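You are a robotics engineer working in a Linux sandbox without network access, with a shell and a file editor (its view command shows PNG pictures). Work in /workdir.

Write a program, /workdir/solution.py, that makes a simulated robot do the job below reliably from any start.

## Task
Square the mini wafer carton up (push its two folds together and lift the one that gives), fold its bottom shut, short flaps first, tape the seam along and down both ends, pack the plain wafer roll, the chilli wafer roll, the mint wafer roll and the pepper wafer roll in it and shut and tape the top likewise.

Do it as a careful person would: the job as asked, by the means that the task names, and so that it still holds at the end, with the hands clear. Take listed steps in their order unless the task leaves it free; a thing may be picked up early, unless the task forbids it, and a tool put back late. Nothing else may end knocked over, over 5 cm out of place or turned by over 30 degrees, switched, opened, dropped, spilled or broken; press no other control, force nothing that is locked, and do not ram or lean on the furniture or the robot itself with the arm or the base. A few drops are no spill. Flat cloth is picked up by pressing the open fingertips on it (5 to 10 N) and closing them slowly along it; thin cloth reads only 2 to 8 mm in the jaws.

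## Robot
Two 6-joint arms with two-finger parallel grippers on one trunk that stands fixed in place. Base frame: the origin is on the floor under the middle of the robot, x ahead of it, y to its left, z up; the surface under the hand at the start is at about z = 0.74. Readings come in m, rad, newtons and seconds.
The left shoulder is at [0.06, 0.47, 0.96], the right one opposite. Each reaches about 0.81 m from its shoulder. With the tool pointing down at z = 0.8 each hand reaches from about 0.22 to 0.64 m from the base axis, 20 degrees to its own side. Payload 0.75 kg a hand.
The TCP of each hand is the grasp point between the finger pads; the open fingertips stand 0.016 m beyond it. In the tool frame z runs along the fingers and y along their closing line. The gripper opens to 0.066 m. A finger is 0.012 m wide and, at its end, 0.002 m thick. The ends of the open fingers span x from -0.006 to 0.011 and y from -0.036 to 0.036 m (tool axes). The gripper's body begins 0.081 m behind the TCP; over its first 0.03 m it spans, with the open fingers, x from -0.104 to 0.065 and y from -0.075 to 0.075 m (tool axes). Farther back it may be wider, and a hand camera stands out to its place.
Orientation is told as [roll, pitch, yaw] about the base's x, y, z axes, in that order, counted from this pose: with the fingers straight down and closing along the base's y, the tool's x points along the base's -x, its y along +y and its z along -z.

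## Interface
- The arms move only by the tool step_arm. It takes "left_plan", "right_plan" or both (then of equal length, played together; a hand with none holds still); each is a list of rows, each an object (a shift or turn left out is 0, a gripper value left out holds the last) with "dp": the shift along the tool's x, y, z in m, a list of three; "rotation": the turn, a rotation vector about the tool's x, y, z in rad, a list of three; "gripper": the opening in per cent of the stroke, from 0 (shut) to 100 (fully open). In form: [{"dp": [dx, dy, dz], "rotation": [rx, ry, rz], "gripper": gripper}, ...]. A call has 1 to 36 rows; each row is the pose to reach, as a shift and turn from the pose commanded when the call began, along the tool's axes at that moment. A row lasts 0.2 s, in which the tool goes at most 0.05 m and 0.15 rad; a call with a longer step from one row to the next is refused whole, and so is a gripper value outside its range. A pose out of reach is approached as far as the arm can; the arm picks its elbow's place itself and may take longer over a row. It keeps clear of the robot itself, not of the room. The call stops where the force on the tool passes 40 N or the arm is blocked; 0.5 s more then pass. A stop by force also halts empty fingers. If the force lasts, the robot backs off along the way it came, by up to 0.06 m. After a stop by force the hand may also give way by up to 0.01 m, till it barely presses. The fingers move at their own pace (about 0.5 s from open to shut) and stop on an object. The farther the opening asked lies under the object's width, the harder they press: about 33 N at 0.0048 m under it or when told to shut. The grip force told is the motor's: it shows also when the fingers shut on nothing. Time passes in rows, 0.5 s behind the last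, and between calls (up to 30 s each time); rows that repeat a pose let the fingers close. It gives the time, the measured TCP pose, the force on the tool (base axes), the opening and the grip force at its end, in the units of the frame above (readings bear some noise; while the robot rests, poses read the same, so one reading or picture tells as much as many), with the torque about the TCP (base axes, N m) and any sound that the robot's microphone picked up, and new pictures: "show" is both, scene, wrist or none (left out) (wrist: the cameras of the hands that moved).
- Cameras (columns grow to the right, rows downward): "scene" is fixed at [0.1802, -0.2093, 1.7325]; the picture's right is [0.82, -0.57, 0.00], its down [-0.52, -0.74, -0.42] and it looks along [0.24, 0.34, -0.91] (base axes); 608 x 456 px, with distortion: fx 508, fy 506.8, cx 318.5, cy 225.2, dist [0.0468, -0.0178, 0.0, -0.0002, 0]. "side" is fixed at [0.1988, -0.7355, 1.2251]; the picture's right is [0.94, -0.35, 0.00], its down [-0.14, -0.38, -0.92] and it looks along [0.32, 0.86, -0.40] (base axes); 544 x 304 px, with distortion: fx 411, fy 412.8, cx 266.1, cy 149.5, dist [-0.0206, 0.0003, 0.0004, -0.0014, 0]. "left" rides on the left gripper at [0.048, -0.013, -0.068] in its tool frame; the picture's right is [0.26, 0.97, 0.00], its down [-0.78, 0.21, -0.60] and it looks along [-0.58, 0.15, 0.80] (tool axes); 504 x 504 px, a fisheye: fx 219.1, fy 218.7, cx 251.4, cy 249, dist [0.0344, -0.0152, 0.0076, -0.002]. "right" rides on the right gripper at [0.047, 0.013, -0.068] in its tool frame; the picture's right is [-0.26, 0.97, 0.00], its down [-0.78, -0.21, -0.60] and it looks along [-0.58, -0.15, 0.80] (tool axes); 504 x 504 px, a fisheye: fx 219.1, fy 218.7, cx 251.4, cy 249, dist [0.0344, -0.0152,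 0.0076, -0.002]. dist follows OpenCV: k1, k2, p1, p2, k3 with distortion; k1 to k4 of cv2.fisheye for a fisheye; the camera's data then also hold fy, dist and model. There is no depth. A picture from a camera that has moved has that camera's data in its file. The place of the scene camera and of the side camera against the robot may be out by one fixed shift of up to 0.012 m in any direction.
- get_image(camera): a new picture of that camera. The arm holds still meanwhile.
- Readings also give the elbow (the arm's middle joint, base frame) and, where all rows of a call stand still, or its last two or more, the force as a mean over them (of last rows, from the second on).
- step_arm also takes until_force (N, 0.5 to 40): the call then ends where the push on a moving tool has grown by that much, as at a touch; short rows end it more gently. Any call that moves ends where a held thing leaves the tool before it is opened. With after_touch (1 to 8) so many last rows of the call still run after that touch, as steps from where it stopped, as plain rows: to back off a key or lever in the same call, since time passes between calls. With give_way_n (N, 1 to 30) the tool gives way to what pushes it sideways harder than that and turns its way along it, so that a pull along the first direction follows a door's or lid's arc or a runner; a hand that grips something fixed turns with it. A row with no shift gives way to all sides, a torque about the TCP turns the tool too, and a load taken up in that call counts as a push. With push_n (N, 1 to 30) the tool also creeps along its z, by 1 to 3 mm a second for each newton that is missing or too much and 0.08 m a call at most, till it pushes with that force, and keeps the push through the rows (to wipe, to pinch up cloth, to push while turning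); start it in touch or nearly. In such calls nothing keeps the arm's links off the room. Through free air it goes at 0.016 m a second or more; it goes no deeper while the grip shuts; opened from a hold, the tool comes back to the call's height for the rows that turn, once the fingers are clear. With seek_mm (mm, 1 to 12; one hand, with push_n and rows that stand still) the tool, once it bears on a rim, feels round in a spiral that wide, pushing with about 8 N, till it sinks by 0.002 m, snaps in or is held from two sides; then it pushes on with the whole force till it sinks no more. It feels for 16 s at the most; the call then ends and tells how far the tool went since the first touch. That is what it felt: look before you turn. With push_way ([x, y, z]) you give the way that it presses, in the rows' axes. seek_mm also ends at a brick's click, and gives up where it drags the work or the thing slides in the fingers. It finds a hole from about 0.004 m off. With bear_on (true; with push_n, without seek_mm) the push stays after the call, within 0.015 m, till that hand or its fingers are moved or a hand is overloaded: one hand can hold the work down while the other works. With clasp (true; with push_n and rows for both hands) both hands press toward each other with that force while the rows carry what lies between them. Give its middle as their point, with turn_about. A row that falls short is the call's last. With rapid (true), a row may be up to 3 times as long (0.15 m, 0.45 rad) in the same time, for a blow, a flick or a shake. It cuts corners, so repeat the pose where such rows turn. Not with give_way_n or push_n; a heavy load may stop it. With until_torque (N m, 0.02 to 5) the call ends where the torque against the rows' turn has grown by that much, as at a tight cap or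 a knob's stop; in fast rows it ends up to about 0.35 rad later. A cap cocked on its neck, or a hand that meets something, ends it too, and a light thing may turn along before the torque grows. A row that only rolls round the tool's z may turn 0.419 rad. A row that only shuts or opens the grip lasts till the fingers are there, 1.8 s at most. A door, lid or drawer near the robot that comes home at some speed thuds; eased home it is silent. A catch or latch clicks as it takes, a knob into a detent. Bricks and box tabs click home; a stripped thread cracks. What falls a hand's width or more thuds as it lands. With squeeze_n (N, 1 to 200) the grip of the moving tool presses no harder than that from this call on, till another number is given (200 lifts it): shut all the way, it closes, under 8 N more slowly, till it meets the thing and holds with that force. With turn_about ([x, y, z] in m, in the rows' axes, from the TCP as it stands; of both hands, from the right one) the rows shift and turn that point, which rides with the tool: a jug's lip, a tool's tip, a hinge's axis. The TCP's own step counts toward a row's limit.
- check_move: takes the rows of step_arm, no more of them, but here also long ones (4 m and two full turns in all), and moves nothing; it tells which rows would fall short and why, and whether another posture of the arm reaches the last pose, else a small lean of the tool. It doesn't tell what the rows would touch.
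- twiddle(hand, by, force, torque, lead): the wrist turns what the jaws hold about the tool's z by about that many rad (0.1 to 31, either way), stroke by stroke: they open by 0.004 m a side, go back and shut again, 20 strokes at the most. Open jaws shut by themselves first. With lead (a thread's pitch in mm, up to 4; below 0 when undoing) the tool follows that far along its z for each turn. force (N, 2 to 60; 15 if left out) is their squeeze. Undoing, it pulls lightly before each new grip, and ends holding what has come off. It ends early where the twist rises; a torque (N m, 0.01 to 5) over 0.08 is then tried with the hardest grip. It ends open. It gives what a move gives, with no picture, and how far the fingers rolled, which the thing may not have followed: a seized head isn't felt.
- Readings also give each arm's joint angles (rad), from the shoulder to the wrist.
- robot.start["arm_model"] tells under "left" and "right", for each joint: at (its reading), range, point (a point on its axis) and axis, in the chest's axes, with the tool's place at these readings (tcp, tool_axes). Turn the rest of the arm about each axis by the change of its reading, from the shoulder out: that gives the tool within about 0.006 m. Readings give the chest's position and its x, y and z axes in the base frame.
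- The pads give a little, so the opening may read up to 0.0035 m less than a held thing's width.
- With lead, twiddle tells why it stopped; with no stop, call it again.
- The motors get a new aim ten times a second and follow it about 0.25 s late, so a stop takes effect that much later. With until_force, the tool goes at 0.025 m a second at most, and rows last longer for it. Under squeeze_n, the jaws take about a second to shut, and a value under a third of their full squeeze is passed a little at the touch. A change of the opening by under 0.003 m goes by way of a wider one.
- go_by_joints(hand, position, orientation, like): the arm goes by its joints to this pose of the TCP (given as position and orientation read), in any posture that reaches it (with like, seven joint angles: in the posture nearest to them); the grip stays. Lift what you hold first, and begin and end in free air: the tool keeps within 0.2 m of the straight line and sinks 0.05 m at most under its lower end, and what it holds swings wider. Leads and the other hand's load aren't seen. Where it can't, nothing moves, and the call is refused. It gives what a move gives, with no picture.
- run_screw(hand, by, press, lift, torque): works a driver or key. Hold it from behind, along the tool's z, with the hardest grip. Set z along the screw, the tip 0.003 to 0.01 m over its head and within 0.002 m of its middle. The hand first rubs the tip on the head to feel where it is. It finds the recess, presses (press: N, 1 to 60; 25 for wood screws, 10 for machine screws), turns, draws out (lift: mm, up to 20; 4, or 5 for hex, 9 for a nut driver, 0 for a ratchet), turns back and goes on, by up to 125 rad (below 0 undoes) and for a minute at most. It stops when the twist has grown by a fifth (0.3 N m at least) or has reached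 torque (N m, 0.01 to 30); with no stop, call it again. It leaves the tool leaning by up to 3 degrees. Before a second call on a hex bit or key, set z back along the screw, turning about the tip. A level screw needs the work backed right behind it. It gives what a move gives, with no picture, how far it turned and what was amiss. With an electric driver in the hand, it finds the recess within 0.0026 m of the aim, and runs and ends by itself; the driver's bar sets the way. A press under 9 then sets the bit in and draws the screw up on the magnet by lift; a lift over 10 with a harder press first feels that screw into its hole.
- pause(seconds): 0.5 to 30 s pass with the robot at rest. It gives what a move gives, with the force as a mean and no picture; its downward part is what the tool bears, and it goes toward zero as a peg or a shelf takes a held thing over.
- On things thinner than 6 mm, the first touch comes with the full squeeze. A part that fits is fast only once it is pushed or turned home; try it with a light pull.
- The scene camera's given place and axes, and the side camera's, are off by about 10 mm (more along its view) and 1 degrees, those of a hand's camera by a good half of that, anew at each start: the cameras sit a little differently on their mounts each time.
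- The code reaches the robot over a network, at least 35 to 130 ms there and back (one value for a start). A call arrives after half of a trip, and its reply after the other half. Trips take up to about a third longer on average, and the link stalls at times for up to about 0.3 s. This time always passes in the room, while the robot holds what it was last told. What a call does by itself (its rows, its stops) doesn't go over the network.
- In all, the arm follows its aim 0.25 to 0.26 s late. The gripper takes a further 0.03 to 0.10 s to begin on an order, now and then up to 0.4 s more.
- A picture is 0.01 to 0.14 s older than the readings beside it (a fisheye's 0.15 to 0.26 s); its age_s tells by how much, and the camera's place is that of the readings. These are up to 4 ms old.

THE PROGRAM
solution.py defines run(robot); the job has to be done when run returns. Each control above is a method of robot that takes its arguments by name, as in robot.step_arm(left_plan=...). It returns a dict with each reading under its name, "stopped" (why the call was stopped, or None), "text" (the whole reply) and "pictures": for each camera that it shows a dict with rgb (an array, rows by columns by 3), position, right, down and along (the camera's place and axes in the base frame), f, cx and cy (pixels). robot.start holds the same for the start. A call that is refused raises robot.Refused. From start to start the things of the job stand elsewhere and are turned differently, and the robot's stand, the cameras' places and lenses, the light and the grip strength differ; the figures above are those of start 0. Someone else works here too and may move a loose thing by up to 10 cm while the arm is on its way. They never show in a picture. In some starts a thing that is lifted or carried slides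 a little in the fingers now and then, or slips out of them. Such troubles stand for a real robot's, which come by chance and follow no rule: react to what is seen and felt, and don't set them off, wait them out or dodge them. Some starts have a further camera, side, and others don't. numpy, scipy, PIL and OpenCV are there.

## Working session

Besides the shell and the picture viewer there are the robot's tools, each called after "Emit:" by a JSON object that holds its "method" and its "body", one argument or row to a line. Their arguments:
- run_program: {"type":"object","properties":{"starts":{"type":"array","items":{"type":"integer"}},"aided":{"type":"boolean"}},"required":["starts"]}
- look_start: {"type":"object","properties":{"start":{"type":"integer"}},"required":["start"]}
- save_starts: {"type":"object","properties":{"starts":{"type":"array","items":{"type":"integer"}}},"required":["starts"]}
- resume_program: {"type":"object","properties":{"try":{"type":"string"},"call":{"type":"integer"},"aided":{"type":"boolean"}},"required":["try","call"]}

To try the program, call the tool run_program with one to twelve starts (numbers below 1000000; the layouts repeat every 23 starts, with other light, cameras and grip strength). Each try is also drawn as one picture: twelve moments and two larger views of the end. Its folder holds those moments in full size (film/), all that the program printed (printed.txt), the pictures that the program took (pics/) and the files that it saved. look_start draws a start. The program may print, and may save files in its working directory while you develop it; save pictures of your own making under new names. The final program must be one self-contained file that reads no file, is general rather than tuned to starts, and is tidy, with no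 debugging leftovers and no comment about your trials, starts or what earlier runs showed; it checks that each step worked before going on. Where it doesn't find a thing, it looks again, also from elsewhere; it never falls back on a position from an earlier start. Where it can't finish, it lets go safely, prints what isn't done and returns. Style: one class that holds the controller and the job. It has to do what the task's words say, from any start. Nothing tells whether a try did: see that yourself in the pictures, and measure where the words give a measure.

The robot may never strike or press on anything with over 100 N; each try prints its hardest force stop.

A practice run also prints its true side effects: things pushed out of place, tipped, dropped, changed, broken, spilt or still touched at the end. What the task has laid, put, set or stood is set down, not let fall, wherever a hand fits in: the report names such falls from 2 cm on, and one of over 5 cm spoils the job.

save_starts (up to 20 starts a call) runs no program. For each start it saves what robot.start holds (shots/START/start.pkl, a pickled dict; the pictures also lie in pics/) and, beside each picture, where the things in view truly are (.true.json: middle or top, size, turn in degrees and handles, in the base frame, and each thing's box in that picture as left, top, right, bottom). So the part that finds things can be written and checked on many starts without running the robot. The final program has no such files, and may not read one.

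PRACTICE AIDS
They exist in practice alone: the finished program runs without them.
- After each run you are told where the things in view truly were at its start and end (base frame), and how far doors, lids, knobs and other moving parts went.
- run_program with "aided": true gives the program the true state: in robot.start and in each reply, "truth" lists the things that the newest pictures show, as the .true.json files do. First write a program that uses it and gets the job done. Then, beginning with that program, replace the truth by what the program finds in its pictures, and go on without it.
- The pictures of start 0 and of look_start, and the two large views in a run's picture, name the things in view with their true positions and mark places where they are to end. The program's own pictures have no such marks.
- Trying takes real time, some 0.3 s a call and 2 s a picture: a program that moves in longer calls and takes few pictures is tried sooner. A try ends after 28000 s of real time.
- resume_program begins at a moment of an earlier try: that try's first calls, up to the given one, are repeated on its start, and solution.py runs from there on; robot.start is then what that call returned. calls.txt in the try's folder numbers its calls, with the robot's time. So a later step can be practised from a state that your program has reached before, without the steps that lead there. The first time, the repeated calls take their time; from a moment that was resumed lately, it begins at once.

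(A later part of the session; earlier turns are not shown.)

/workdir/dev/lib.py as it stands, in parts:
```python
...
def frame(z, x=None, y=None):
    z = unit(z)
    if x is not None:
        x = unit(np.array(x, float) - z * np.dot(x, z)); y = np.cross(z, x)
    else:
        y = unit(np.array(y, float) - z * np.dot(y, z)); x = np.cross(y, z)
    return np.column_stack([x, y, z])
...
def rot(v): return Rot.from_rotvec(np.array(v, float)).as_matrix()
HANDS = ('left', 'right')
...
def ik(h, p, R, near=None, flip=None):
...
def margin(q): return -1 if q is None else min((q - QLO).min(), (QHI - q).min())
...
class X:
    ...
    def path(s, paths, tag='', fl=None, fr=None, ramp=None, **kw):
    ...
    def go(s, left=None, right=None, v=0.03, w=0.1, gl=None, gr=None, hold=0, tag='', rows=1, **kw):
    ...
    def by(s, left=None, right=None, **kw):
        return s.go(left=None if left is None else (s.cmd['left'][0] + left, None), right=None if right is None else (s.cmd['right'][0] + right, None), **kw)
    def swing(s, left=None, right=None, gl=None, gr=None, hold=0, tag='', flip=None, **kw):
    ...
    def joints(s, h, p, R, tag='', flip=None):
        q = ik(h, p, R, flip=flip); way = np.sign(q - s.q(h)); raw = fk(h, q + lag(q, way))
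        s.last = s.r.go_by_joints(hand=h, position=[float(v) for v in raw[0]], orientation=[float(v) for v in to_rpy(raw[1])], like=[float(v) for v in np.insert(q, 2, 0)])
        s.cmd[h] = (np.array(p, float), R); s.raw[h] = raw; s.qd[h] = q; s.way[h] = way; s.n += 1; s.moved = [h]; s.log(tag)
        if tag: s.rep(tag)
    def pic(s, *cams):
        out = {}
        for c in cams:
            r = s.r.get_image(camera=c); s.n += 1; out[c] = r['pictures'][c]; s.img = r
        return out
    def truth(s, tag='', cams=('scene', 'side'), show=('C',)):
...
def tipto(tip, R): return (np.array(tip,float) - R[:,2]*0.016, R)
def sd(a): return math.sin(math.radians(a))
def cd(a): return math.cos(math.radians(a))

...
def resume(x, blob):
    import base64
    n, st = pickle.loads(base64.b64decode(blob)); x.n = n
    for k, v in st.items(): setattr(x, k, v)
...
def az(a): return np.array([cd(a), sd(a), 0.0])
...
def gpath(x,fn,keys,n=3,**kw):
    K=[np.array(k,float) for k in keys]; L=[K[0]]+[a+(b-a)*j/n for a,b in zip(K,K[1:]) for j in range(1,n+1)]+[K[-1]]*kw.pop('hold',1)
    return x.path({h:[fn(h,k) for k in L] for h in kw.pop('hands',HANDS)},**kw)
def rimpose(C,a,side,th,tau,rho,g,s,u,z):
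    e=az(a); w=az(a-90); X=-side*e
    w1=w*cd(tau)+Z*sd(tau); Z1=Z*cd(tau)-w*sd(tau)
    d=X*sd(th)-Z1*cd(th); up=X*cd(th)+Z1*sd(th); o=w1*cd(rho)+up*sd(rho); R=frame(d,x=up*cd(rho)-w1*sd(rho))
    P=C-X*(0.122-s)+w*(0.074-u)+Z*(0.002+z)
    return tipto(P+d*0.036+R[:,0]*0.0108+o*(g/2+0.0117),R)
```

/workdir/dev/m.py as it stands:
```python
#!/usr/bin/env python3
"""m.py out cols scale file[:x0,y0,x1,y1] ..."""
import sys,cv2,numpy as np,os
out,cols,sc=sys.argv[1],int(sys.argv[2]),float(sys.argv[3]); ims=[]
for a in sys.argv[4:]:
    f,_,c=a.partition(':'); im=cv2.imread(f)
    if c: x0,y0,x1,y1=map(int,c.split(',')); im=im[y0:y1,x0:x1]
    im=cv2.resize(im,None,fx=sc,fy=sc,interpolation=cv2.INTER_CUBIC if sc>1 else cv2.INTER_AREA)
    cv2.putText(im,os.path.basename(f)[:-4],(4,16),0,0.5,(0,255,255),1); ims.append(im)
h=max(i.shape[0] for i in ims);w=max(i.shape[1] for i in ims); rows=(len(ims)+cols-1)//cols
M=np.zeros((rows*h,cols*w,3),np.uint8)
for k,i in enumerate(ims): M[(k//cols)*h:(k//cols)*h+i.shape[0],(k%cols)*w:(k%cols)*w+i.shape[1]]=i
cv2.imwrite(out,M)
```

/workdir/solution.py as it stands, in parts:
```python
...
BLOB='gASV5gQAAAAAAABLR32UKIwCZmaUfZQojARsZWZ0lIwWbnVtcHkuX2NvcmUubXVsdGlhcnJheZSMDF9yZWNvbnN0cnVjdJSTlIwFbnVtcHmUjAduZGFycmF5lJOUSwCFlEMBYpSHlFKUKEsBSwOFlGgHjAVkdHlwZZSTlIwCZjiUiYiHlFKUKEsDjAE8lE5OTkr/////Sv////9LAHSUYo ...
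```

View /workdir/tmp/a.png

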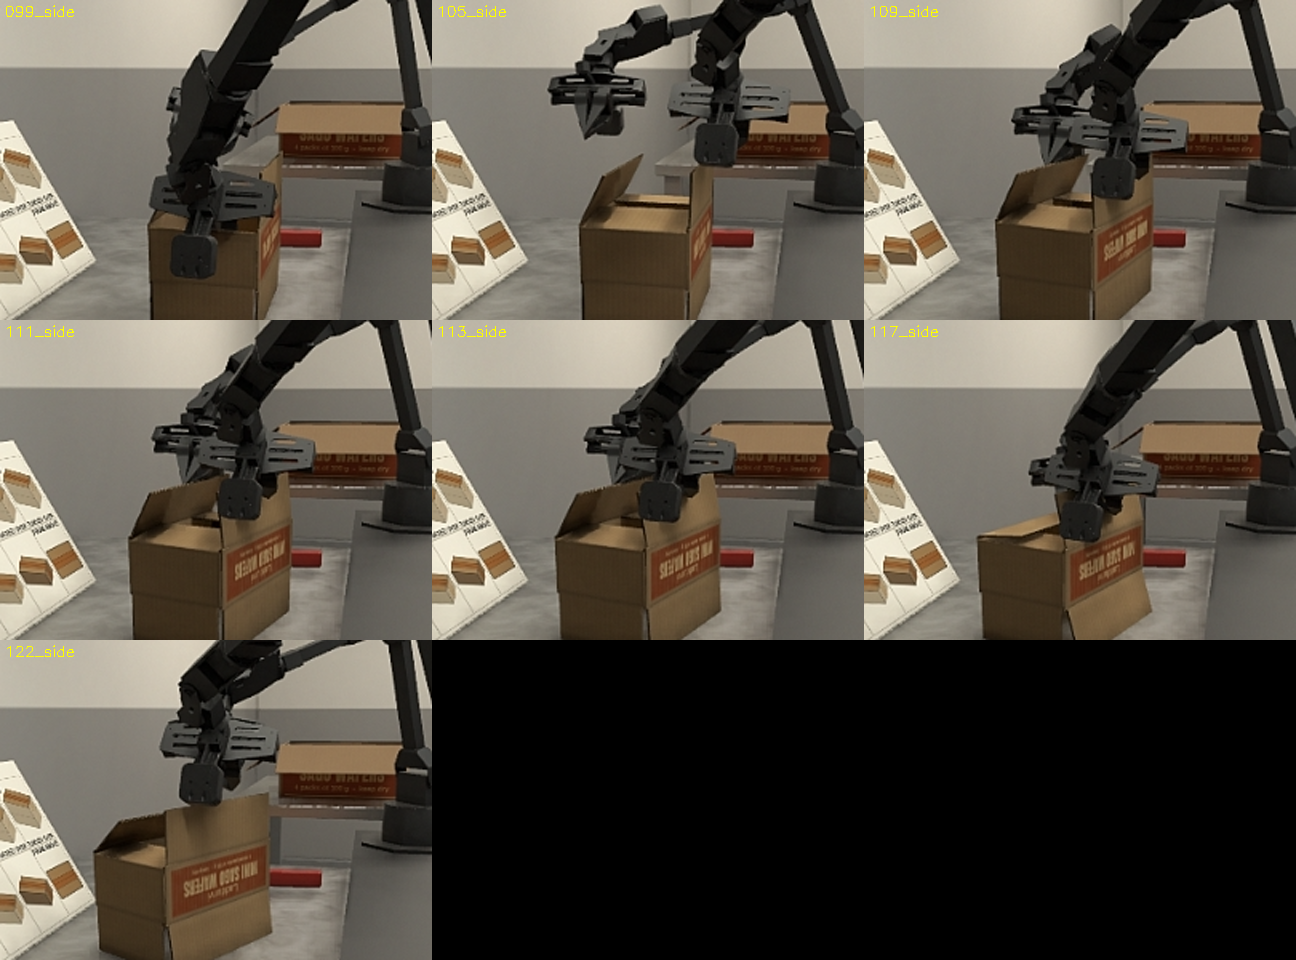

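```bash
cd /workdir; cat > dev/e1.py <<'EOF'
def run(robot):
    x = X(robot); resume(x,BLOB)
    C,a=np.array([0.365,-0.063,0.889]),91
    OFF={'left':np.array([0.01,0.008,0.004]),'right':np.array([-0.004,0,0])}
    e=az(a); w=az(a-90)
    def on(h,sg,b,r=0.052,off=0.004,th=45,s=0.0,tau=0):
        sd_=1 if h=='left' else -1
        R=rot(e*math.radians(sg*tau))@frame(-sd_*e*sd(th)-Z*cd(th),x=Z)
        return tipto(C+OFF[h]+e*s+sg*w*(0.076-r*sd(b)+off*cd(b))+Z*(0.004+r*cd(b)+off*sd(b)),R)
    x.by(left=[-0.01,0.05,0.09],fl=[0,0,0],ramp=1)
    p,R=on('left',1,55,0.055,s=0.02)
    x.go(left=[(p+[0,0.03,0.04],R),(p+Z*0.02,R)]); x.truth(cams=('side',))
    x.go(left=(p-Z*0.003,R),v=0.008,fl=[0,0,-4],hold=1,tag='take'); x.truth(cams=('side',))
    q,Q=x.cmd['right']
    x.go(right=(q-Q[:,2]*0.07,Q),v=0.012,fr=[0,0,0],ramp=2,gr=55,tag='out'); x.truth(cams=('side',))
    x.go(left=on('left',1,90,0.05,s=0.02),v=0.01,fl=[0,0,-10],hold=1,tag='flat'); x.truth(cams=('side',))
    x.go(right=(q-Q[:,2]*0.09+Z*0.08,Q),gr=0)
    x.swing(right=on('right',-1,0,0.11,0.035,s=-0.01))
    x.go(right=on('right',-1,0,0.055,0.03,s=-0.01),tag='preB'); 
    x.go(right=[on('right',-1,b,0.055,0.01,s=-0.01) for b in (0,20,40)],v=0.01,hold=1,tag='B40'); x.truth(cams=('side',))
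    x.go(right=[on('right',-1,b,0.05,s=-0.01) for b in (65,90)],v=0.01,fr=[0,0,-8],hold=1,tag='B90'); x.truth()
    robot.pause(seconds=15); x.n+=1
    x.by(left=[0,0.0,0.09],right=[0,-0.0,0.09],fl=[0,0,0],fr=[0,0,0],ramp=1,tag='off'); x.truth()
EOF
python3 dev/mk.py dev/e1.py 32 66
```

```text
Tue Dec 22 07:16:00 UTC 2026
/workdir/runs/032_start15 66 64 k5 None
dry run ok
```

Emit:
{"method": "resume_program", "body": {
  "try": "runs/032_start15",
  "call": 66,
  "aided": true
}}

```text
start 15: the program ran to its end; ended at 143 s after 21 calls; force stops 0; side effects: mixed case back bottom is still touched; picture: runs/035_start15/film.png
truly, at the start (base frame, m): mini wafer carton middle [0.365, 0.032, 0.742], turned -90.0 degrees; plain wafer roll middle [0.25, 0.27, 0.765], turned -88.0 degrees; mini wafer carton inside top [0.33, 0.032, 0.816], turned -90.0 degrees; chilli wafer roll middle [0.336, 0.262, 0.765], turned -93.0 degrees; mint wafer roll middle [0.422, 0.27, 0.765], turned -89.0 degrees; pepper wafer roll middle [0.508, 0.262, 0.765], turned -92.0 degrees; mini wafer carton front bottom flap middle [0.287, 0.032, 0.742], turned to 0.0 degrees (shut 90.0, open 0.0); mini wafer carton back bottom flap middle [0.287, -0.112, 0.751], turned to 0.0 degrees (shut 90.0, open 0.0); mini wafer carton left bottom flap middle [0.291, 0.08, 0.748], turned to 0.0 degrees (shut 90.0, open 0.0); mini wafer carton back wall middle [0.365, -0.112, 0.751], turned to 178.0 degrees (shut 90.0, open 0.0); mini wafer carton left wall middle [0.365, 0.08, 0.748], turned to 2.0 degrees (shut 90.0, open 0.0); mini wafer carton front top flap middle [0.443, 0.032, 0.742], turned to 0.0 degrees (shut 90.0, open 0.0); mini wafer carton back top flap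 middle [0.443, -0.112, 0.751], turned to 0.0 degrees (shut 90.0, open 0.0); mini wafer carton left top flap middle [0.439, 0.08, 0.748], turned to 0.0 degrees (shut 90.0, open 0.0)
truly, at the end (base frame, m): mini wafer carton middle [0.183, 0.031, 0.912], turned -87.0 degrees; plain wafer roll middle [0.25, 0.27, 0.765], turned -88.0 degrees; mini wafer carton inside top [0.255, 0.036, 0.95], turned -87.0 degrees; chilli wafer roll middle [0.336, 0.262, 0.765], turned -93.0 degrees; mint wafer roll middle [0.422, 0.27, 0.765], turned -89.0 degrees; pepper wafer roll middle [0.508, 0.262, 0.765], turned -92.0 degrees; mini wafer carton right bottom flap middle [0.261, -0.057, 0.97], turned to 62.2 degrees (shut 90.0, open 0.0); mini wafer carton back bottom flap middle [0.328, 0.032, 0.997], turned to -1.6 degrees (shut 90.0, open 0.0); mini wafer carton right wall middle [0.264, -0.09, 0.917], turned to 86.5 degrees (shut 90.0, open 0.0); mini wafer carton back wall middle [0.331, 0.031, 0.919], turned to 93.5 degrees (shut 90.0, open 0.0); mini wafer carton right top flap middle [0.268, -0.091, 0.843], turned to -0.0 degrees (shut 90.0, open 0.0); mini wafer carton back top flap middle [0.334, 0.031, 0.842], turned to 1.4 degrees (shut 90.0, open 0.0); mini wafer carton front bottom flap middle [0.178, 0.032, 0.989], turned to -1.3 degrees (shut 90.0, open 0.0); mini wafer carton left bottom flap middle [0.247, 0.12, 0.968], turned to 63.8 degrees (shut 90.0, open 0.0); mini wafer carton left wall middle [0.25, 0.153, 0.914], turned to 86.5 degrees (shut 90.0, open 0.0); mini wafer carton front top flap middle [0.187, 0.031, 0.834], turned to 0.7 degrees (shut 90.0, open 0.0)
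truly, parts that move: mini wafer carton front bottom flap turns from 90 (shut) to 0 (open) degrees: 0 at the start, -6 to 0 on the way, -1.3 at the end; mini wafer carton back bottom flap turns from 90 (shut) to 0 (open) degrees: 0 at the start, -7 to 57.4 on the way, -1.6 at the end; mini wafer carton left bottom flap turns from 90 (shut) to 0 (open) degrees: 0 at the start, 0 to 107.5 on the way, 63.8 at the end; mini wafer carton back wall turns from 90 (shut) to 0 (open) degrees: 178 at the start, 84.4 to 178 on the way, 93.5 at the end; mini wafer carton left wall turns from 90 (shut) to 0 (open) degrees: 2 at the start, 2 to 92 on the way, 86.5 at the end; mini wafer carton front top flap turns from 90 (shut) to 0 (open) degrees: 0 at the start, 0 to 8.2 on the way, 0.7 at the end; mini wafer carton back top flap turns from 90 (shut) to 0 (open) degrees: 0 at the start, -1.7 to 3.9 on the way, 1.4 at the end; mini wafer carton left top flap turns from 90 (shut) to 0 (open) degrees: 0 at the start, 0 to 0 on the way, 0 at the end
#69  walls r/b/l 87.3/92.7/87.3 bottom f/b/l/r -1.4/56.5/85.7/91.6 top f/b/l/r ?/-1.5/0/-0 | C [0.29, -0.062, 0.854] yaw -89.0 tilt 90
#70 take |l 409,-20,938 e=1,3,-2 eR=0,-0,0 F=3,-0,6 g=0.0/0
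#71  walls r/b/l 87.3/92.7/87.3 bottom f/b/l/r -1.4/57.4/85.8/91.5 top f/b/l/r ?/-1.7/0/-0 | C [0.289, -0.062, 0.854] yaw -89.0 tilt 90
#72 out |r 370,-212,936 e=-1,-1,-2 eR=-0,0,0 F=3,1,-2 g=35.8/0
#73  walls r/b/l 87.3/92.7/87.3 bottom f/b/l/r -1.4/30.5/80.1/88.2 top f/b/l/r ?/-1.6/0/-0 | C [0.256, -0.087, 0.854] yaw -89.0 tilt 90
#74 flat |l 400,-18,905 e=0,5,-7 eR=1,1,1 F=3,3,18 g=0.0/0
#75  walls r/b/l 87.3/92.7/87.3 bottom f/b/l/r -1.3/29.4/79.6/88.2 top f/b/l/r ?/-1.5/0/-0 | C [0.243, -0.093, 0.854] yaw -84.0 tilt 90
#78 preB |r 277,-90,984 e=21,-4,25 eR=3,-4,-2 F=12,-7,18 g=8.0/22
#79 B40 |r 316,-84,959 e=3,2,6 eR=1,-1,-0 F=-2,-3,6 g=3.1/22
#80  walls r/b/l 92/88/92 bottom f/b/l/r -1.3/1.9/63.8/62.3 top f/b/l/r 8.2/0.2/?/-0 | C [0.175, 0.031, 0.853] yaw -90.0 tilt 87
#81 B90 |r 332,-78,930 e=-4,7,22 eR=2,-2,1 F=-6,-2,25 g=3.1/22
#83  walls r/b/l 90/90/90 bottom f/b/l/r -1.3/5.9/63.9/62.3 top f/b/l/r 2.6/3.9/?/-0 | C [0.182, 0.032, 0.854] yaw -87.0 tilt 90
#85 off |l 400,-23,1001 e=-0,0,-2 eR=0,-0,-0 F=-1,-0,-3 g=0.0/0 |r 334,-85,994 e=-1,-0,-4 eR=-0,-0,0 F=-1,1,-4 g=2.7/22
#87  walls r/b/l 86.5/93.5/86.5 bottom f/b/l/r -1.3/-1.6/63.8/62.2 top f/b/l/r 0.7/1.4/?/-0 | C [0.183, 0.031, 0.912] yaw -87.0 tilt 87
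```

```bash
cd /workdir; cat >> dev/lib.py <<'EOF'
def straddle(C,a,side,flap,tau,g,s=0,u=0.05,z=0,th=67):
    return rimpose(C,a if flap>0 else a+180,side*flap,th,tau,0,g,s,u,z)+(g/0.066*100,)
EOF
cat > tmp/t.py <<'EOF'
import sys; sys.path.insert(0,'/workdir/dev')
from lib import *
for zz in (0.889,0.826):
 for a in (90,105,120,135,150):
  for h,side in (('left',1),('right',-1)):
    o=f'{zz} {a} {h:5s}'
    for flap in (1,-1):
        q=None; m=9; Q=[]
        for tau,g,s,z in ((0,.066,-0.05,0.06),(0,.066,0,0),(25,0.06,0,0),(50,.035,0,0),(72,.008,0,0)):
            p,R,_=straddle(np.array([0.366,-0.063,zz]),a,side,flap,tau,g,s=s,z=z); q=ik(h,p,R,q); m=min(m,margin(q))
            if q is None: break
            Q.append(q)
        o+=f' | flap {flap} m={m:.2f} '+(str(np.round(Q[1],1))+str(np.round(Q[-1],1)) if len(Q)>1 else '')
    print(o)
EOF
python3 tmp/t.py
```

```text
0.889 90 left  | flap 1 m=0.43 [0.6 0.6 1.7 1.6 0.9 1. ][ 0.8  0.5  2.1  2.6  1.  -1. ] | flap -1 m=0.54 [0.8 0.4 2.1 2.  0.8 0.6][0.6 0.7 1.7 1.7 1.3 2. ]
0.889 90 right | flap 1 m=0.72 [0.3 0.5 1.9 1.5 1.1 0.8][ 0.4  0.4  2.3  2.3  1.2 -1. ] | flap -1 m=0.65 [0.5 0.2 2.4 1.8 1.  0.5][0.3 0.6 2.  1.5 1.5 1.9]
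0.889 105 left  | flap 1 m=-0.14 [0.7 0.5 2.  2.1 0.7 0.7][ 1.   0.5  2.2  3.2  1.  -1.3] | flap -1 m=0.36 [1.  0.3 2.2 2.7 0.6 0.3][0.7 0.6 2.  2.  1.2 1.8]
0.889 105 right | flap 1 m=0.54 [0.3 0.7 1.6 1.3 1.3 1. ][ 0.3  0.5  2.1  1.9  1.2 -0.8] | flap -1 m=0.50 [0.4 0.4 2.2 1.4 1.2 0.7][0.3 0.7 1.7 1.3 1.7 2. ]
0.889 120 left  | flap 1 m=-0.71 [0.8 0.4 2.2 2.8 0.6 0.2][ 1.2  0.5  2.2  3.8  1.  -1.6] | flap -1 m=-0.70 [ 1.3  0.4  2.2 -2.8  0.6 -0.2][ 0.9  0.5  2.2 -3.8  1.   1.6]
0.889 120 right | flap 1 m=0.32 [0.4 0.9 1.1 1.1 1.5 1.1][ 0.3  0.7  1.8  1.6  1.4 -0.6] | flap -1 m=0.26 [0.3 0.5 1.9 1.1 1.4 0.7][0.4 0.9 1.3 1.1 1.9 2.1]
0.889 135 left  | flap 1 m=0.38 [ 1.1  0.3  2.2 -2.7  0.6 -0.3][ 1.4  0.6  2.  -2.   1.2 -1.8] | flap -1 m=-0.13 [ 1.4  0.5  2.  -2.1  0.7 -0.7][ 1.1  0.5  2.2 -3.2  1.   1.3]
0.889 135 right | flap 1 m=-1.00  | flap -1 m=-0.04 [0.3 0.7 1.5 1.  1.7 0.8][0.4 1.2 0.6 1.2 2.2 2.4]
0.889 150 left  | flap 1 m=0.54 [ 1.3  0.4  2.1 -2.   0.8 -0.6][ 1.5  0.7  1.7 -1.7  1.3 -2. ] | flap -1 m=0.44 [ 1.5  0.6  1.7 -1.6  0.9 -1. ][ 1.3  0.5  2.1 -2.6  1.   1. ]
0.889 150 right | flap 1 m=-1.00  | flap -1 m=-1.00 [0.4 1.  1.  0.9 2.  0.9][0.4 1.1 0.7 0.9 2.2 1.5]
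0.826 90 left  | flap 1 m=0.38 [0.6 0.8 1.6 1.7 0.9 0.8][ 0.8  0.7  2.   2.7  1.1 -1.1] | flap -1 m=0.38 [0.8 0.6 2.1 2.2 0.9 0.4][0.6 0.8 1.7 1.7 1.3 1.9]
0.826 90 right | flap 1 m=0.56 [0.3 0.7 1.9 1.6 1.1 0.6][ 0.4  0.7  2.3  2.4  1.3 -1.1] | flap -1 m=0.48 [0.5 0.5 2.4 1.9 1.1 0.3][0.3 0.7 2.  1.5 1.5 1.7]
0.826 105 left  | flap 1 m=-0.13 [0.7 0.6 1.9 2.2 0.8 0.5][ 1.   0.7  2.1  3.2  1.1 -1.3] | flap -1 m=0.28 [1.  0.5 2.2 2.8 0.8 0.1][0.7 0.7 2.  2.1 1.2 1.7]
0.826 105 right | flap 1 m=0.40 [0.3 0.8 1.5 1.3 1.2 0.8][ 0.3  0.7  2.   2.   1.3 -0.9] | flap -1 m=0.35 [0.4 0.6 2.2 1.5 1.2 0.5][0.3 0.9 1.6 1.2 1.7 1.9]
0.826 120 left  | flap 1 m=-0.66 [0.8 0.6 2.1 2.9 0.7 0.1][ 1.2  0.7  2.1  3.7  1.2 -1.5] | flap -1 m=-0.65 [ 1.3  0.6  2.1 -2.9  0.7 -0.1][ 0.9  0.7  2.1 -3.7  1.2  1.5]
0.826 120 right | flap 1 m=0.20 [0.4 1.  1.1 1.1 1.5 1. ][ 0.3  0.8  1.7  1.7  1.4 -0.7] | flap -1 m=0.17 [0.3 0.7 1.8 1.2 1.4 0.6][0.4 1.1 1.2 1.1 1.9 2.1]
0.826 135 left  | flap 1 m=0.29 [ 1.1  0.5  2.2 -2.8  0.8 -0.2][ 1.4  0.7  2.  -2.1  1.2 -1.7] | flap -1 m=-0.12 [ 1.4  0.6  1.9 -2.2  0.8 -0.5][ 1.1  0.7  2.1 -3.2  1.1  1.3]
0.826 135 right | flap 1 m=-1.00  | flap -1 m=-0.15 [0.3 0.9 1.5 1.  1.6 0.7][0.4 1.4 0.5 1.1 2.2 2.3]
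0.826 150 left  | flap 1 m=0.38 [ 1.3  0.6  2.1 -2.2  0.9 -0.4][ 1.5  0.8  1.7 -1.7  1.3 -1.9] | flap -1 m=0.39 [ 1.5  0.8  1.6 -1.7  0.9 -0.8][ 1.3  0.7  2.  -2.7  1.1  1.1]
0.826 150 right | flap 1 m=-1.00  | flap -1 m=-1.00 [0.4 1.1 1.  0.9 1.9 0.8][0.4 1.2 0.7 0.9 2.1 1.4]
```

```bash
cd /workdir; cat > dev/e1.py <<'EOF'
def run(robot):
    x = X(robot); resume(x,BLOB)
    C,a=np.array([0.366,-0.063,0.889]),91
    OFF={'left':np.array([0.01,0.008,0.004]),'right':np.array([-0.004,0,0])}
    def f(h,k): return straddle(C+OFF[h],a,1 if h=='left' else -1,-1 if h=='left' else 1,k[0],k[1],s=k[2],z=k[3])
    k0=[0,0.066,-0.05,0.07]; k1=[0,0.066,-0.005,0.04]; k2=[0,0.066,0,0]
    x.by(left=[0,0.05,0.03],right=[0,-0.05,0.03],gl=100,gr=100)
    for h in HANDS: x.joints(h,*f(h,k0)[:2])
    gpath(x,f,[k0,k1,k2],n=4)
    gpath(x,f,[k2,k2],fl=[0,0,-10],fr=[0,0,-10],tag='short'); x.truth(cams=('side',)); x.pic('left','right')
    gpath(x,f,[k2,[15,0.064,0,0],[30,0.05,0,0],[45,0.036,0,0]],n=4,tag='45'); x.truth(cams=('side',))
    gpath(x,f,[[45,0.036,0,0],[60,0.02,0,0],[72,0.008,0,0]],n=4,tag='72'); x.truth()
    robot.pause(seconds=12); x.n+=1
    gpath(x,f,[[72,0.008,0,0],[55,0.035,0,0],[35,0.06,0,0]],n=4,tag='back'); x.truth(cams=('side',))
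    gpath(x,f,[[35,0.06,0,0],[35,0.06,0,0.014],[35,0.06,-0.06,0.03]],n=3,fl=[0,0,0],fr=[0,0,0],ramp=2,tag='off'); x.truth()
EOF
python3 dev/mk.py dev/e1.py 26 57
```

```text
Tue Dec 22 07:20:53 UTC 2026
/workdir/runs/026_start15 57 55 off None
dry run ok
```

Emit:
{"method": "resume_program", "body": {
  "try": "runs/026_start15",
  "call": 57,
  "aided": true
}}

```text
start 15: the program ran to its end; ended at 126 s after 19 calls; force stops 0; side effects: none; picture: runs/036_start15/film.png
truly, at the start (base frame, m): mini wafer carton middle [0.365, 0.032, 0.742], turned -90.0 degrees; plain wafer roll middle [0.25, 0.27, 0.765], turned -88.0 degrees; mini wafer carton inside top [0.33, 0.032, 0.816], turned -90.0 degrees; chilli wafer roll middle [0.336, 0.262, 0.765], turned -93.0 degrees; mint wafer roll middle [0.422, 0.27, 0.765], turned -89.0 degrees; pepper wafer roll middle [0.508, 0.262, 0.765], turned -92.0 degrees; mini wafer carton front bottom flap middle [0.287, 0.032, 0.742], turned to 0.0 degrees (shut 90.0, open 0.0); mini wafer carton back bottom flap middle [0.287, -0.112, 0.751], turned to 0.0 degrees (shut 90.0, open 0.0); mini wafer carton left bottom flap middle [0.291, 0.08, 0.748], turned to 0.0 degrees (shut 90.0, open 0.0); mini wafer carton back wall middle [0.365, -0.112, 0.751], turned to 178.0 degrees (shut 90.0, open 0.0); mini wafer carton left wall middle [0.365, 0.08, 0.748], turned to 2.0 degrees (shut 90.0, open 0.0); mini wafer carton front top flap middle [0.443, 0.032, 0.742], turned to 0.0 degrees (shut 90.0, open 0.0); mini wafer carton back top flap middle [0.443, -0.112, 0.751], turned to 0.0 degrees (shut 90.0, open 0.0); mini wafer carton left top flap middle [0.439, 0.08, 0.748], turned to 0.0 degrees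 (shut 90.0, open 0.0)
truly, at the end (base frame, m): mini wafer carton middle [0.293, -0.043, 0.854], turned -101.0 degrees; plain wafer roll middle [0.25, 0.27, 0.765], turned -88.0 degrees; mini wafer carton inside top [0.366, -0.056, 0.889], turned -101.0 degrees; chilli wafer roll middle [0.336, 0.262, 0.765], turned -93.0 degrees; mint wafer roll middle [0.422, 0.27, 0.765], turned -89.0 degrees; pepper wafer roll middle [0.508, 0.262, 0.765], turned -92.0 degrees; mini wafer carton left bottom flap middle [0.382, 0.028, 0.9], turned to 74.9 degrees (shut 90.0, open 0.0); mini wafer carton right bottom flap middle [0.35, -0.141, 0.9], turned to 76.1 degrees (shut 90.0, open 0.0); mini wafer carton left wall middle [0.388, 0.063, 0.854], turned to 89.8 degrees (shut 90.0, open 0.0); mini wafer carton right wall middle [0.344, -0.176, 0.854], turned to 89.8 degrees (shut 90.0, open 0.0); mini wafer carton front bottom flap middle [0.299, -0.044, 0.931], turned to 10.4 degrees (shut 90.0, open 0.0); mini wafer carton back bottom flap middle [0.432, -0.069, 0.931], turned to 11.2 degrees (shut 90.0, open 0.0); mini wafer carton back wall middle [0.439, -0.07, 0.854], turned to 90.2 degrees (shut 90.0, open 0.0); mini wafer carton left top flap middle [0.388, 0.063, 0.78], turned to 0.0 degrees (shut 90.0, open 0.0); mini wafer carton right top flap middle [0.343, -0.176, 0.78], turned to -0.0 degrees (shut 90.0, open 0.0); mini wafer carton front top flap middle [0.293, -0.042, 0.776], turned to -0.2 degrees (shut 90.0, open 0.0)
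truly, parts that move: mini wafer carton front bottom flap turns from 90 (shut) to 0 (open) degrees: 0 at the start, -1.4 to 26.4 on the way, 10.4 at the end; mini wafer carton back bottom flap turns from 90 (shut) to 0 (open) degrees: 0 at the start, -1.4 to 25 on the way, 11.2 at the end; mini wafer carton left bottom flap turns from 90 (shut) to 0 (open) degrees: 0 at the start, 0 to 96.1 on the way, 74.9 at the end; mini wafer carton back wall turns from 90 (shut) to 0 (open) degrees: 178 at the start, 90 to 178 on the way, 90.2 at the end; mini wafer carton left wall turns from 90 (shut) to 0 (open) degrees: 2 at the start, 2 to 90 on the way, 89.8 at the end; mini wafer carton front top flap turns from 90 (shut) to 0 (open) degrees: 0 at the start, -3 to 1.7 on the way, -0.2 at the end; mini wafer carton back top flap turns from 90 (shut) to 0 (open) degrees: 0 at the start, 0 to 0.5 on the way, 0.5 at the end; mini wafer carton left top flap turns from 90 (shut) to 0 (open) degrees: 0 at the start, 0 to 0 on the way, 0 at the end
#62 short |l 303,43,896 e=-2,0,-1 eR=1,-1,-1 F=-1,2,16 g=65.9/0 |r 433,-162,894 e=1,-1,0 eR=0,2,-1 F=3,-3,20 g=65.1/0
#63  walls r/b/l 87.3/92.7/87.3 bottom f/b/l/r -1.4/-1.4/96.1/92.4 top f/b/l/r 1.7/?/0/-0 | C [0.291, -0.06, 0.854] yaw -89.0 tilt 90
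#66 45 |l 326,42,922 e=-5,-1,5 eR=-1,-5,-3 F=-9,7,19 g=37.6/5 |r 413,-167,915 e=5,-5,1 eR=0,2,-2 F=9,2,10 g=34.9/3
#67  walls r/b/l 89.8/90.2/89.8 bottom f/b/l/r 20.1/18/81.8/80.8 top f/b/l/r 0.3/?/0/-0 | C [0.289, -0.061, 0.854] yaw -92.0 tilt 90
#68 72 STOP=stopped in row 9 (right hand): the arm was blocked; the commanded pose is now the measured |l 343,43,923 e=-5,-1,13 eR=-3,-15,-2 F=1,3,5 g=17.4/15 |r 408,-175,916 e=18,-13,10 eR=5,15,-5 F=-2,-5,7 g=20.5/20
#70  walls r/b/l 89.9/90.1/89.9 bottom f/b/l/r 21.1/21/81.6/81.7 top f/b/l/r -3/?/0/-0 | C [0.302, -0.05, 0.854] yaw -104.0 tilt 90
#72 back |l 315,41,931 e=-2,-2,11 eR=0,0,0 F=4,-2,-1 g=59.5/0 |r 423,-159,925 e=2,2,8 eR=-1,-3,0 F=-3,-1,3 g=59.3/0
#73  walls r/b/l 89.9/90.1/89.9 bottom f/b/l/r 11/12.5/78.5/78.4 top f/b/l/r -0.3/0.5/?/-0 | C [0.298, -0.045, 0.854] yaw -105.0 tilt 90
#74 off |l 313,102,960 e=-3,-1,9 eR=0,-0,0 F=3,-3,-1 g=59.5/0 |r 422,-219,953 e=0,3,7 eR=-1,-3,1 F=3,2,-1 g=60.0/0
#76  walls r/b/l 89.8/90.2/89.8 bottom f/b/l/r 10.4/11.2/74.9/76.1 top f/b/l/r -0.2/?/0/-0 | C [0.293, -0.043, 0.854] yaw -101.0 tilt 90
```

```bash
cd /workdir; cat > dev/e1.py <<'EOF'
def run(robot):
    x = X(robot); resume(x,BLOB)
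    C,a=np.array([0.366,-0.063,0.889]),91
    OFF={'left':np.array([0.01,0.008,0.004]),'right':np.array([-0.004,0,0])}
    def f(h,k): return straddle(C+OFF[h],a,1 if h=='left' else -1,-1 if h=='left' else 1,k[0],k[1],s=k[2],z=k[3],th=k[4])
    k0=[0,0.066,-0.05,0.07,54]; k1=[0,0.066,-0.005,0.04,54]; k2=[0,0.066,0,0,54]
    x.by(left=[0,0.05,0.03],right=[0,-0.05,0.03],gl=100,gr=100)
    for h in HANDS: x.joints(h,*f(h,k0)[:2])
    gpath(x,f,[k0,k1,k2],n=4)
    gpath(x,f,[k2,k2],fl=[0,0,-10],fr=[0,0,-10],tag='short'); x.truth(cams=('side',))
    k3=[20,0.044,0,0,54]; k4=[35,0.028,0,0,54]; k5=[72,0.007,0,0,67]
    gpath(x,f,[k2,k3],n=6,tag='20'); x.truth(cams=('side',))
    gpath(x,f,[k3,k4],n=4,tag='35'); x.truth(cams=('side',))
    gpath(x,f,[k4,k5],n=6,tag='72'); x.truth()
    robot.pause(seconds=12); x.n+=1
    k6=[35,0.055,0,0,60]
    gpath(x,f,[k5,[50,0.03,0,0,63],k6],n=4,tag='back'); x.truth(cams=('side',))
    gpath(x,f,[k6,[35,0.055,-0.008,0.014,60],[35,0.055,-0.06,0.04,60]],n=3,fl=[0,0,0],fr=[0,0,0],ramp=2,tag='off'); x.truth()
EOF
python3 dev/mk.py dev/e1.py 26 57
```

```text
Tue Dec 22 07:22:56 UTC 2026
/workdir/runs/026_start15 57 55 off None
dry run ok
```

Emit:
{"method": "resume_program", "body": {
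  "try": "runs/026_start15",
  "call": 57,
  "aided": true
}}

```text
start 15: the program ran to its end; ended at 127 s after 19 calls; force stops 0; side effects: none; picture: runs/037_start15/film.png
truly, at the start (base frame, m): mini wafer carton middle [0.365, 0.032, 0.742], turned -90.0 degrees; plain wafer roll middle [0.25, 0.27, 0.765], turned -88.0 degrees; mini wafer carton inside top [0.33, 0.032, 0.816], turned -90.0 degrees; chilli wafer roll middle [0.336, 0.262, 0.765], turned -93.0 degrees; mint wafer roll middle [0.422, 0.27, 0.765], turned -89.0 degrees; pepper wafer roll middle [0.508, 0.262, 0.765], turned -92.0 degrees; mini wafer carton front bottom flap middle [0.287, 0.032, 0.742], turned to 0.0 degrees (shut 90.0, open 0.0); mini wafer carton back bottom flap middle [0.287, -0.112, 0.751], turned to 0.0 degrees (shut 90.0, open 0.0); mini wafer carton left bottom flap middle [0.291, 0.08, 0.748], turned to 0.0 degrees (shut 90.0, open 0.0); mini wafer carton back wall middle [0.365, -0.112, 0.751], turned to 178.0 degrees (shut 90.0, open 0.0); mini wafer carton left wall middle [0.365, 0.08, 0.748], turned to 2.0 degrees (shut 90.0, open 0.0); mini wafer carton front top flap middle [0.443, 0.032, 0.742], turned to 0.0 degrees (shut 90.0, open 0.0); mini wafer carton back top flap middle [0.443, -0.112, 0.751], turned to 0.0 degrees (shut 90.0, open 0.0); mini wafer carton left top flap middle [0.439, 0.08, 0.748], turned to 0.0 degrees (shut 90.0, open 0.0)
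truly, at the end (base frame, m): mini wafer carton middle [0.295, -0.058, 0.854], turned -97.0 degrees; plain wafer roll middle [0.25, 0.27, 0.765], turned -88.0 degrees; mini wafer carton inside top [0.369, -0.068, 0.889], turned -97.0 degrees; chilli wafer roll middle [0.336, 0.262, 0.765], turned -93.0 degrees; mint wafer roll middle [0.422, 0.27, 0.765], turned -89.0 degrees; pepper wafer roll middle [0.508, 0.262, 0.765], turned -92.0 degrees; mini wafer carton right bottom flap middle [0.358, -0.152, 0.894], turned to 84.3 degrees (shut 90.0, open 0.0); mini wafer carton left bottom flap middle [0.38, 0.016, 0.894], turned to 84.3 degrees (shut 90.0, open 0.0); mini wafer carton right wall middle [0.353, -0.189, 0.854], turned to 89.9 degrees (shut 90.0, open 0.0); mini wafer carton left wall middle [0.385, 0.053, 0.854], turned to 89.9 degrees (shut 90.0, open 0.0); mini wafer carton back bottom flap middle [0.424, -0.075, 0.927], turned to 30.0 degrees (shut 90.0, open 0.0); mini wafer carton front bottom flap middle [0.313, -0.061, 0.927], turned to 30.1 degrees (shut 90.0, open 0.0); mini wafer carton back wall middle [0.443, -0.078, 0.854], turned to 90.1 degrees (shut 90.0, open 0.0); mini wafer carton right top flap middle [0.353, -0.189, 0.78], turned to -0.0 degrees (shut 90.0, open 0.0); mini wafer carton left top flap middle [0.385, 0.053, 0.78], turned to 0.0 degrees (shut 90.0, open 0.0); mini wafer carton back top flap middle [0.442, -0.077, 0.776], turned to 1.6 degrees (shut 90.0, open 0.0)
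truly, parts that move: mini wafer carton front bottom flap turns from 90 (shut) to 0 (open) degrees: 0 at the start, -1.4 to 56.7 on the way, 30.1 at the end; mini wafer carton back bottom flap turns from 90 (shut) to 0 (open) degrees: 0 at the start, -1.4 to 57.3 on the way, 30 at the end; mini wafer carton left bottom flap turns from 90 (shut) to 0 (open) degrees: 0 at the start, 0 to 109.4 on the way, 84.3 at the end; mini wafer carton back wall turns from 90 (shut) to 0 (open) degrees: 178 at the start, 88.8 to 178 on the way, 90.1 at the end; mini wafer carton left wall turns from 90 (shut) to 0 (open) degrees: 2 at the start, 2 to 91.2 on the way, 89.9 at the end; mini wafer carton front top flap turns from 90 (shut) to 0 (open) degrees: 0 at the start, -1.8 to 1.9 on the way, -1.8 at the end; mini wafer carton back top flap turns from 90 (shut) to 0 (open) degrees: 0 at the start, 0 to 1.6 on the way, 1.6 at the end; mini wafer carton left top flap turns from 90 (shut) to 0 (open) degrees: 0 at the start, 0 to 0 on the way, 0 at the end
#62 short |l 304,42,892 e=-1,-1,-0 eR=0,-1,-1 F=0,-2,16 g=65.8/0 |r 433,-161,889 e=0,1,1 eR=0,1,-1 F=5,0,20 g=65.0/0
#63  walls r/b/l 87.4/92.6/87.4 bottom f/b/l/r -1.4/-1.4/109.4/105.1 top f/b/l/r 1.4/?/0/-0 | C [0.292, -0.061, 0.854] yaw -89.0 tilt 90
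#64 20 |l 313,41,907 e=-5,-3,4 eR=-0,-2,-2 F=-6,-0,15 g=43.0/0 |r 419,-160,902 e=-2,1,3 eR=0,1,-1 F=6,6,10 g=44.6/0
#65  walls r/b/l 87.2/92.8/87.2 bottom f/b/l/r 4.4/8/104.9/104.7 top f/b/l/r 1.9/?/0/-0 | C [0.29, -0.06, 0.854] yaw -88.0 tilt 90
#66 35 |l 321,40,913 e=-7,-3,6 eR=-1,-3,-2 F=-8,1,16 g=28.6/1 |r 413,-163,906 e=2,-1,3 eR=0,1,-1 F=8,5,10 g=28.6/0
#67  walls r/b/l 89.1/90.9/89.1 bottom f/b/l/r 24.8/24.2/94.3/89.3 top f/b/l/r 0.5/?/0/-0 | C [0.29, -0.06, 0.854] yaw -91.0 tilt 90
#68 72 |l 340,41,916 e=-7,-3,6 eR=-0,-1,-2 F=-6,1,21 g=6.0/0 |r 397,-167,906 e=7,-5,-0 eR=-0,1,-2 F=10,4,16 g=7.6/7
#70  walls r/b/l 90.1/89.9/90.1 bottom f/b/l/r 56.2/56.6/87.5/87.5 top f/b/l/r 0.4/?/0/-0 | C [0.292, -0.057, 0.854] yaw -95.0 tilt 90
#72 back |l 314,43,922 e=-4,-0,5 eR=-0,-2,-1 F=1,-1,12 g=53.3/0 |r 425,-169,915 e=5,-7,2 eR=-1,-0,-1 F=0,-5,11 g=52.6/0
#73  walls r/b/l 91.2/88.8/91.2 bottom f/b/l/r 30.1/30.8/88.5/86.5 top f/b/l/r -1.8/?/0/-0 | C [0.294, -0.055, 0.854] yaw -98.0 tilt 90
#74 off |l 316,104,956 e=-1,1,-1 eR=0,-0,-0 F=4,-3,-1 g=55.3/0 |r 421,-220,951 e=0,1,-2 eR=-0,0,0 F=4,2,-2 g=54.6/0
#76  walls r/b/l 89.9/90.1/89.9 bottom f/b/l/r 30.1/30/84.3/84.3 top f/b/l/r ?/1.6/0/-0 | C [0.295, -0.058, 0.854] yaw -97.0 tilt 90
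```

```bash
cd /workdir; cat > dev/e1.py <<'EOF'
def run(robot):
    x = X(robot); resume(x,BLOB)
    C,a=np.array([0.365,-0.063,0.889]),91
    OFF={'left':np.array([0.01,0.008,0.004]),'right':np.array([-0.004,0,0])}
    e=az(a); w=az(a-90)
    def on(h,sg,b,r=0.052,off=0.004,th=45,s=0.0,tau=0):
        sd_=1 if h=='left' else -1
        R=rot(e*math.radians(sg*tau))@frame(-sd_*e*sd(th)-Z*cd(th),x=Z)
        return tipto(C+OFF[h]+e*s+sg*w*(0.076-r*sd(b)+off*cd(b))+Z*(0.004+r*cd(b)+off*sd(b)),R)
    x.by(left=[0,0.06,0.11],fl=[0,0,0],ramp=1)
    x.go(left=[on('left',-1,0,0.11,0.03,s=0.0),on('left',-1,0,0.055,0.03,s=0.0)],tag='preB'); 
    x.go(left=[on('left',-1,b,0.055,0.008,s=0.0) for b in (0,20,40)],v=0.01,hold=1,tag='B40'); x.truth(cams=('side',))
    x.go(left=[on('left',-1,b,0.05,s=0.0) for b in (65,90)],v=0.01,fl=[0,0,-12],hold=1,tag='B90'); x.truth(cams=('side',))
    f=lambda h,k: rimpose(C,a,-1,54,*k)+(k[2]/0.066*100,)
    k0=[8,12,0.066,-0.04,0.053,0.07]; k1=[8,12,0.066,-0.005,0.053,0.03]; k2=[8,12,0.066,0,0.053,0]; k3=[25,25,0.062,0,0.053,0]; k4=[37,34,0.045,0,0.053,0]; k5=[39,35,0.03,0,0.053,0]
    gpath(x,f,[k5,k4,k3],n=3,hands=['right'],fr=[0,0,0])
    gpath(x,f,[k3,[25,25,0.062,-0.06,0.053,0.045]],n=4,hands=['right'],tag='off'); x.truth(cams=('side',))
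    x.by(right=[0,0,0.08],gr=0)
    x.swing(right=on('right',1,20,0.10,0.02,s=-0.03))
    x.go(right=on('right',1,28,0.058,0.015,s=-0.03),tag='preA')
    x.go(right=[on('right',1,b,0.055,s=-0.03) for b in (35,50,70,90)],v=0.01,fr=[0,0,-8],hold=1,tag='A90'); x.truth()
    robot.pause(seconds=10); x.n+=1
    x.by(left=[0,0.0,0.09],right=[0,-0.0,0.09],fl=[0,0,0],fr=[0,0,0],ramp=1,tag='off'); x.truth()
EOF
python3 dev/mk.py dev/e1.py 32 66
```

```text
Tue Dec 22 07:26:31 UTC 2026
/workdir/runs/032_start15 66 64 k5 None
dry run ok
```

Emit:
{"method": "resume_program", "body": {
  "try": "runs/032_start15",
  "call": 66,
  "aided": true
}}

```text
start 15: the program ran to its end; ended at 139 s after 19 calls; force stops 0; side effects: none; picture: runs/038_start15/film.png
truly, at the start (base frame, m): mini wafer carton middle [0.365, 0.032, 0.742], turned -90.0 degrees; plain wafer roll middle [0.25, 0.27, 0.765], turned -88.0 degrees; mini wafer carton inside top [0.33, 0.032, 0.816], turned -90.0 degrees; chilli wafer roll middle [0.336, 0.262, 0.765], turned -93.0 degrees; mint wafer roll middle [0.422, 0.27, 0.765], turned -89.0 degrees; pepper wafer roll middle [0.508, 0.262, 0.765], turned -92.0 degrees; mini wafer carton front bottom flap middle [0.287, 0.032, 0.742], turned to 0.0 degrees (shut 90.0, open 0.0); mini wafer carton back bottom flap middle [0.287, -0.112, 0.751], turned to 0.0 degrees (shut 90.0, open 0.0); mini wafer carton left bottom flap middle [0.291, 0.08, 0.748], turned to 0.0 degrees (shut 90.0, open 0.0); mini wafer carton back wall middle [0.365, -0.112, 0.751], turned to 178.0 degrees (shut 90.0, open 0.0); mini wafer carton left wall middle [0.365, 0.08, 0.748], turned to 2.0 degrees (shut 90.0, open 0.0); mini wafer carton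 front top flap middle [0.443, 0.032, 0.742], turned to 0.0 degrees (shut 90.0, open 0.0); mini wafer carton back top flap middle [0.443, -0.112, 0.751], turned to 0.0 degrees (shut 90.0, open 0.0); mini wafer carton left top flap middle [0.439, 0.08, 0.748], turned to 0.0 degrees (shut 90.0, open 0.0)
truly, at the end (base frame, m): mini wafer carton middle [0.313, -0.056, 0.854], turned -96.0 degrees; plain wafer roll middle [0.25, 0.27, 0.765], turned -88.0 degrees; mini wafer carton inside top [0.387, -0.063, 0.889], turned -96.0 degrees; chilli wafer roll middle [0.336, 0.262, 0.765], turned -93.0 degrees; mint wafer roll middle [0.422, 0.27, 0.765], turned -89.0 degrees; pepper wafer roll middle [0.508, 0.262, 0.765], turned -92.0 degrees; mini wafer carton front bottom flap middle [0.342, -0.059, 0.917], turned to 52.2 degrees (shut 90.0, open 0.0); mini wafer carton back bottom flap middle [0.432, -0.068, 0.917], turned to 52.2 degrees (shut 90.0, open 0.0); mini wafer carton right bottom flap middle [0.379, -0.148, 0.893], turned to 87.0 degrees (shut 90.0, open 0.0); mini wafer carton left bottom flap middle [0.395, 0.021, 0.893], turned to 87.0 degrees (shut 90.0, open 0.0); mini wafer carton right wall middle [0.376, -0.185, 0.854], turned to 89.9 degrees (shut 90.0, open 0.0); mini wafer carton back wall middle [0.461, -0.071, 0.854], turned to 90.1 degrees (shut 90.0, open 0.0); mini wafer carton left wall middle [0.399, 0.058, 0.854], turned to 89.9 degrees (shut 90.0, open 0.0); mini wafer carton front top flap middle [0.313, -0.056, 0.776], turned to -0.2 degrees (shut 90.0, open 0.0); mini wafer carton right top flap middle [0.375, -0.185, 0.78], turned to -0.0 degrees (shut 90.0, open 0.0); mini wafer carton back top flap middle [0.46, -0.071, 0.776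], turned to 1.8 degrees (shut 90.0, open 0.0)
truly, parts that move: mini wafer carton front bottom flap turns from 90 (shut) to 0 (open) degrees: 0 at the start, -1.4 to 90.3 on the way, 52.2 at the end; mini wafer carton back bottom flap turns from 90 (shut) to 0 (open) degrees: 0 at the start, 0 to 90.3 on the way, 52.2 at the end; mini wafer carton left bottom flap turns from 90 (shut) to 0 (open) degrees: 0 at the start, 0 to 107.5 on the way, 87 at the end; mini wafer carton back wall turns from 90 (shut) to 0 (open) degrees: 178 at the start, 87.5 to 178 on the way, 90.1 at the end; mini wafer carton left wall turns from 90 (shut) to 0 (open) degrees: 2 at the start, 2 to 92.5 on the way, 89.9 at the end; mini wafer carton front top flap turns from 90 (shut) to 0 (open) degrees: 0 at the start, -0.2 to 3 on the way, -0.2 at the end; mini wafer carton back top flap turns from 90 (shut) to 0 (open) degrees: 0 at the start, -1.5 to 1.8 on the way, 1.8 at the end; mini wafer carton left top flap turns from 90 (shut) to 0 (open) degrees: 0 at the start, 0 to 0 on the way, 0 at the end
#68 preB |l 267,-43,964 e=-2,3,1 eR=0,-0,-0 F=1,-1,2 g=0.0/0
#69 B40 |l 319,-48,959 e=-9,-4,3 eR=-0,0,-1 F=-8,6,3 g=0.0/0
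#70  walls r/b/l 92.5/87.5/92.5 bottom f/b/l/r 26.8/59.2/88.9/91.1 top f/b/l/r 1.7/-0.4/?/-0 | C [0.302, -0.063, 0.855] yaw -95.0 tilt 90
#71 B90 |l 335,-49,922 e=-13,-5,10 eR=-1,0,-2 F=-8,0,22 g=0.0/0
#72  walls r/b/l 92.5/87.5/92.5 bottom f/b/l/r 72/59.2/88.9/90.6 top f/b/l/r 1.4/-0/?/-0 | C [0.304, -0.062, 0.854] yaw -95.0 tilt 90
#74 off |r 413,-212,958 e=-2,-1,-2 eR=-0,0,0 F=4,1,-1 g=62.0/0
#75  walls r/b/l 92.1/87.9/92.1 bottom f/b/l/r 90.3/31.2/90/90 top f/b/l/r 0.6/0.8/0/? | C [0.305, -0.061, 0.854] yaw -95.0 tilt 90
#78 preA |r 424,-104,963 e=0,-1,1 eR=-0,-0,1 F=1,-0,2 g=0.0/17
#79 A90 |r 384,-107,906 e=1,-3,-3 eR=-1,-0,-0 F=3,-3,9 g=0.0/17
#81  walls r/b/l 92/88/92 bottom f/b/l/r 90.3/90.3/90/90 top f/b/l/r 0.2/1.1/?/-0 | C [0.305, -0.061, 0.854] yaw -95.0 tilt 90
#83 off |l 348,-42,1001 e=-1,2,-2 eR=0,-0,-0 F=-0,-0,-1 g=0.0/0 |r 381,-103,997 e=-1,1,-1 eR=-0,-0,0 F=-0,0,-3 g=0.0/17
#85  walls r/b/l 89.9/90.1/89.9 bottom f/b/l/r 52.2/52.2/87/87 top f/b/l/r -0.2/1.8/?/-0 | C [0.313, -0.056, 0.854] yaw -96.0 tilt 90
```

```bash
cd /workdir; ls runs/015_start15/pics runs/014_start15/pics runs/017_start15/pics| grep png | tr '\n' ' '; python3 dev/m.py tmp/a.png 2 1.3 $(ls runs/015_start15/pics/*right.png | tail -4)
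```

```text
022_scene.png 024_right.png 025_left.png 032_left.png 035_left.png 037_left.png 040_left.png 041_right.png 042_scene.png 000_left.png 000_right.png 000_scene.png 000_side.png 003_right.png 005_right.png 011_right.png 018_right.png 055_left.png 057_left.png 059_left.png 062_left.png 065_left.png 067_left.png 068_scene.png 
```

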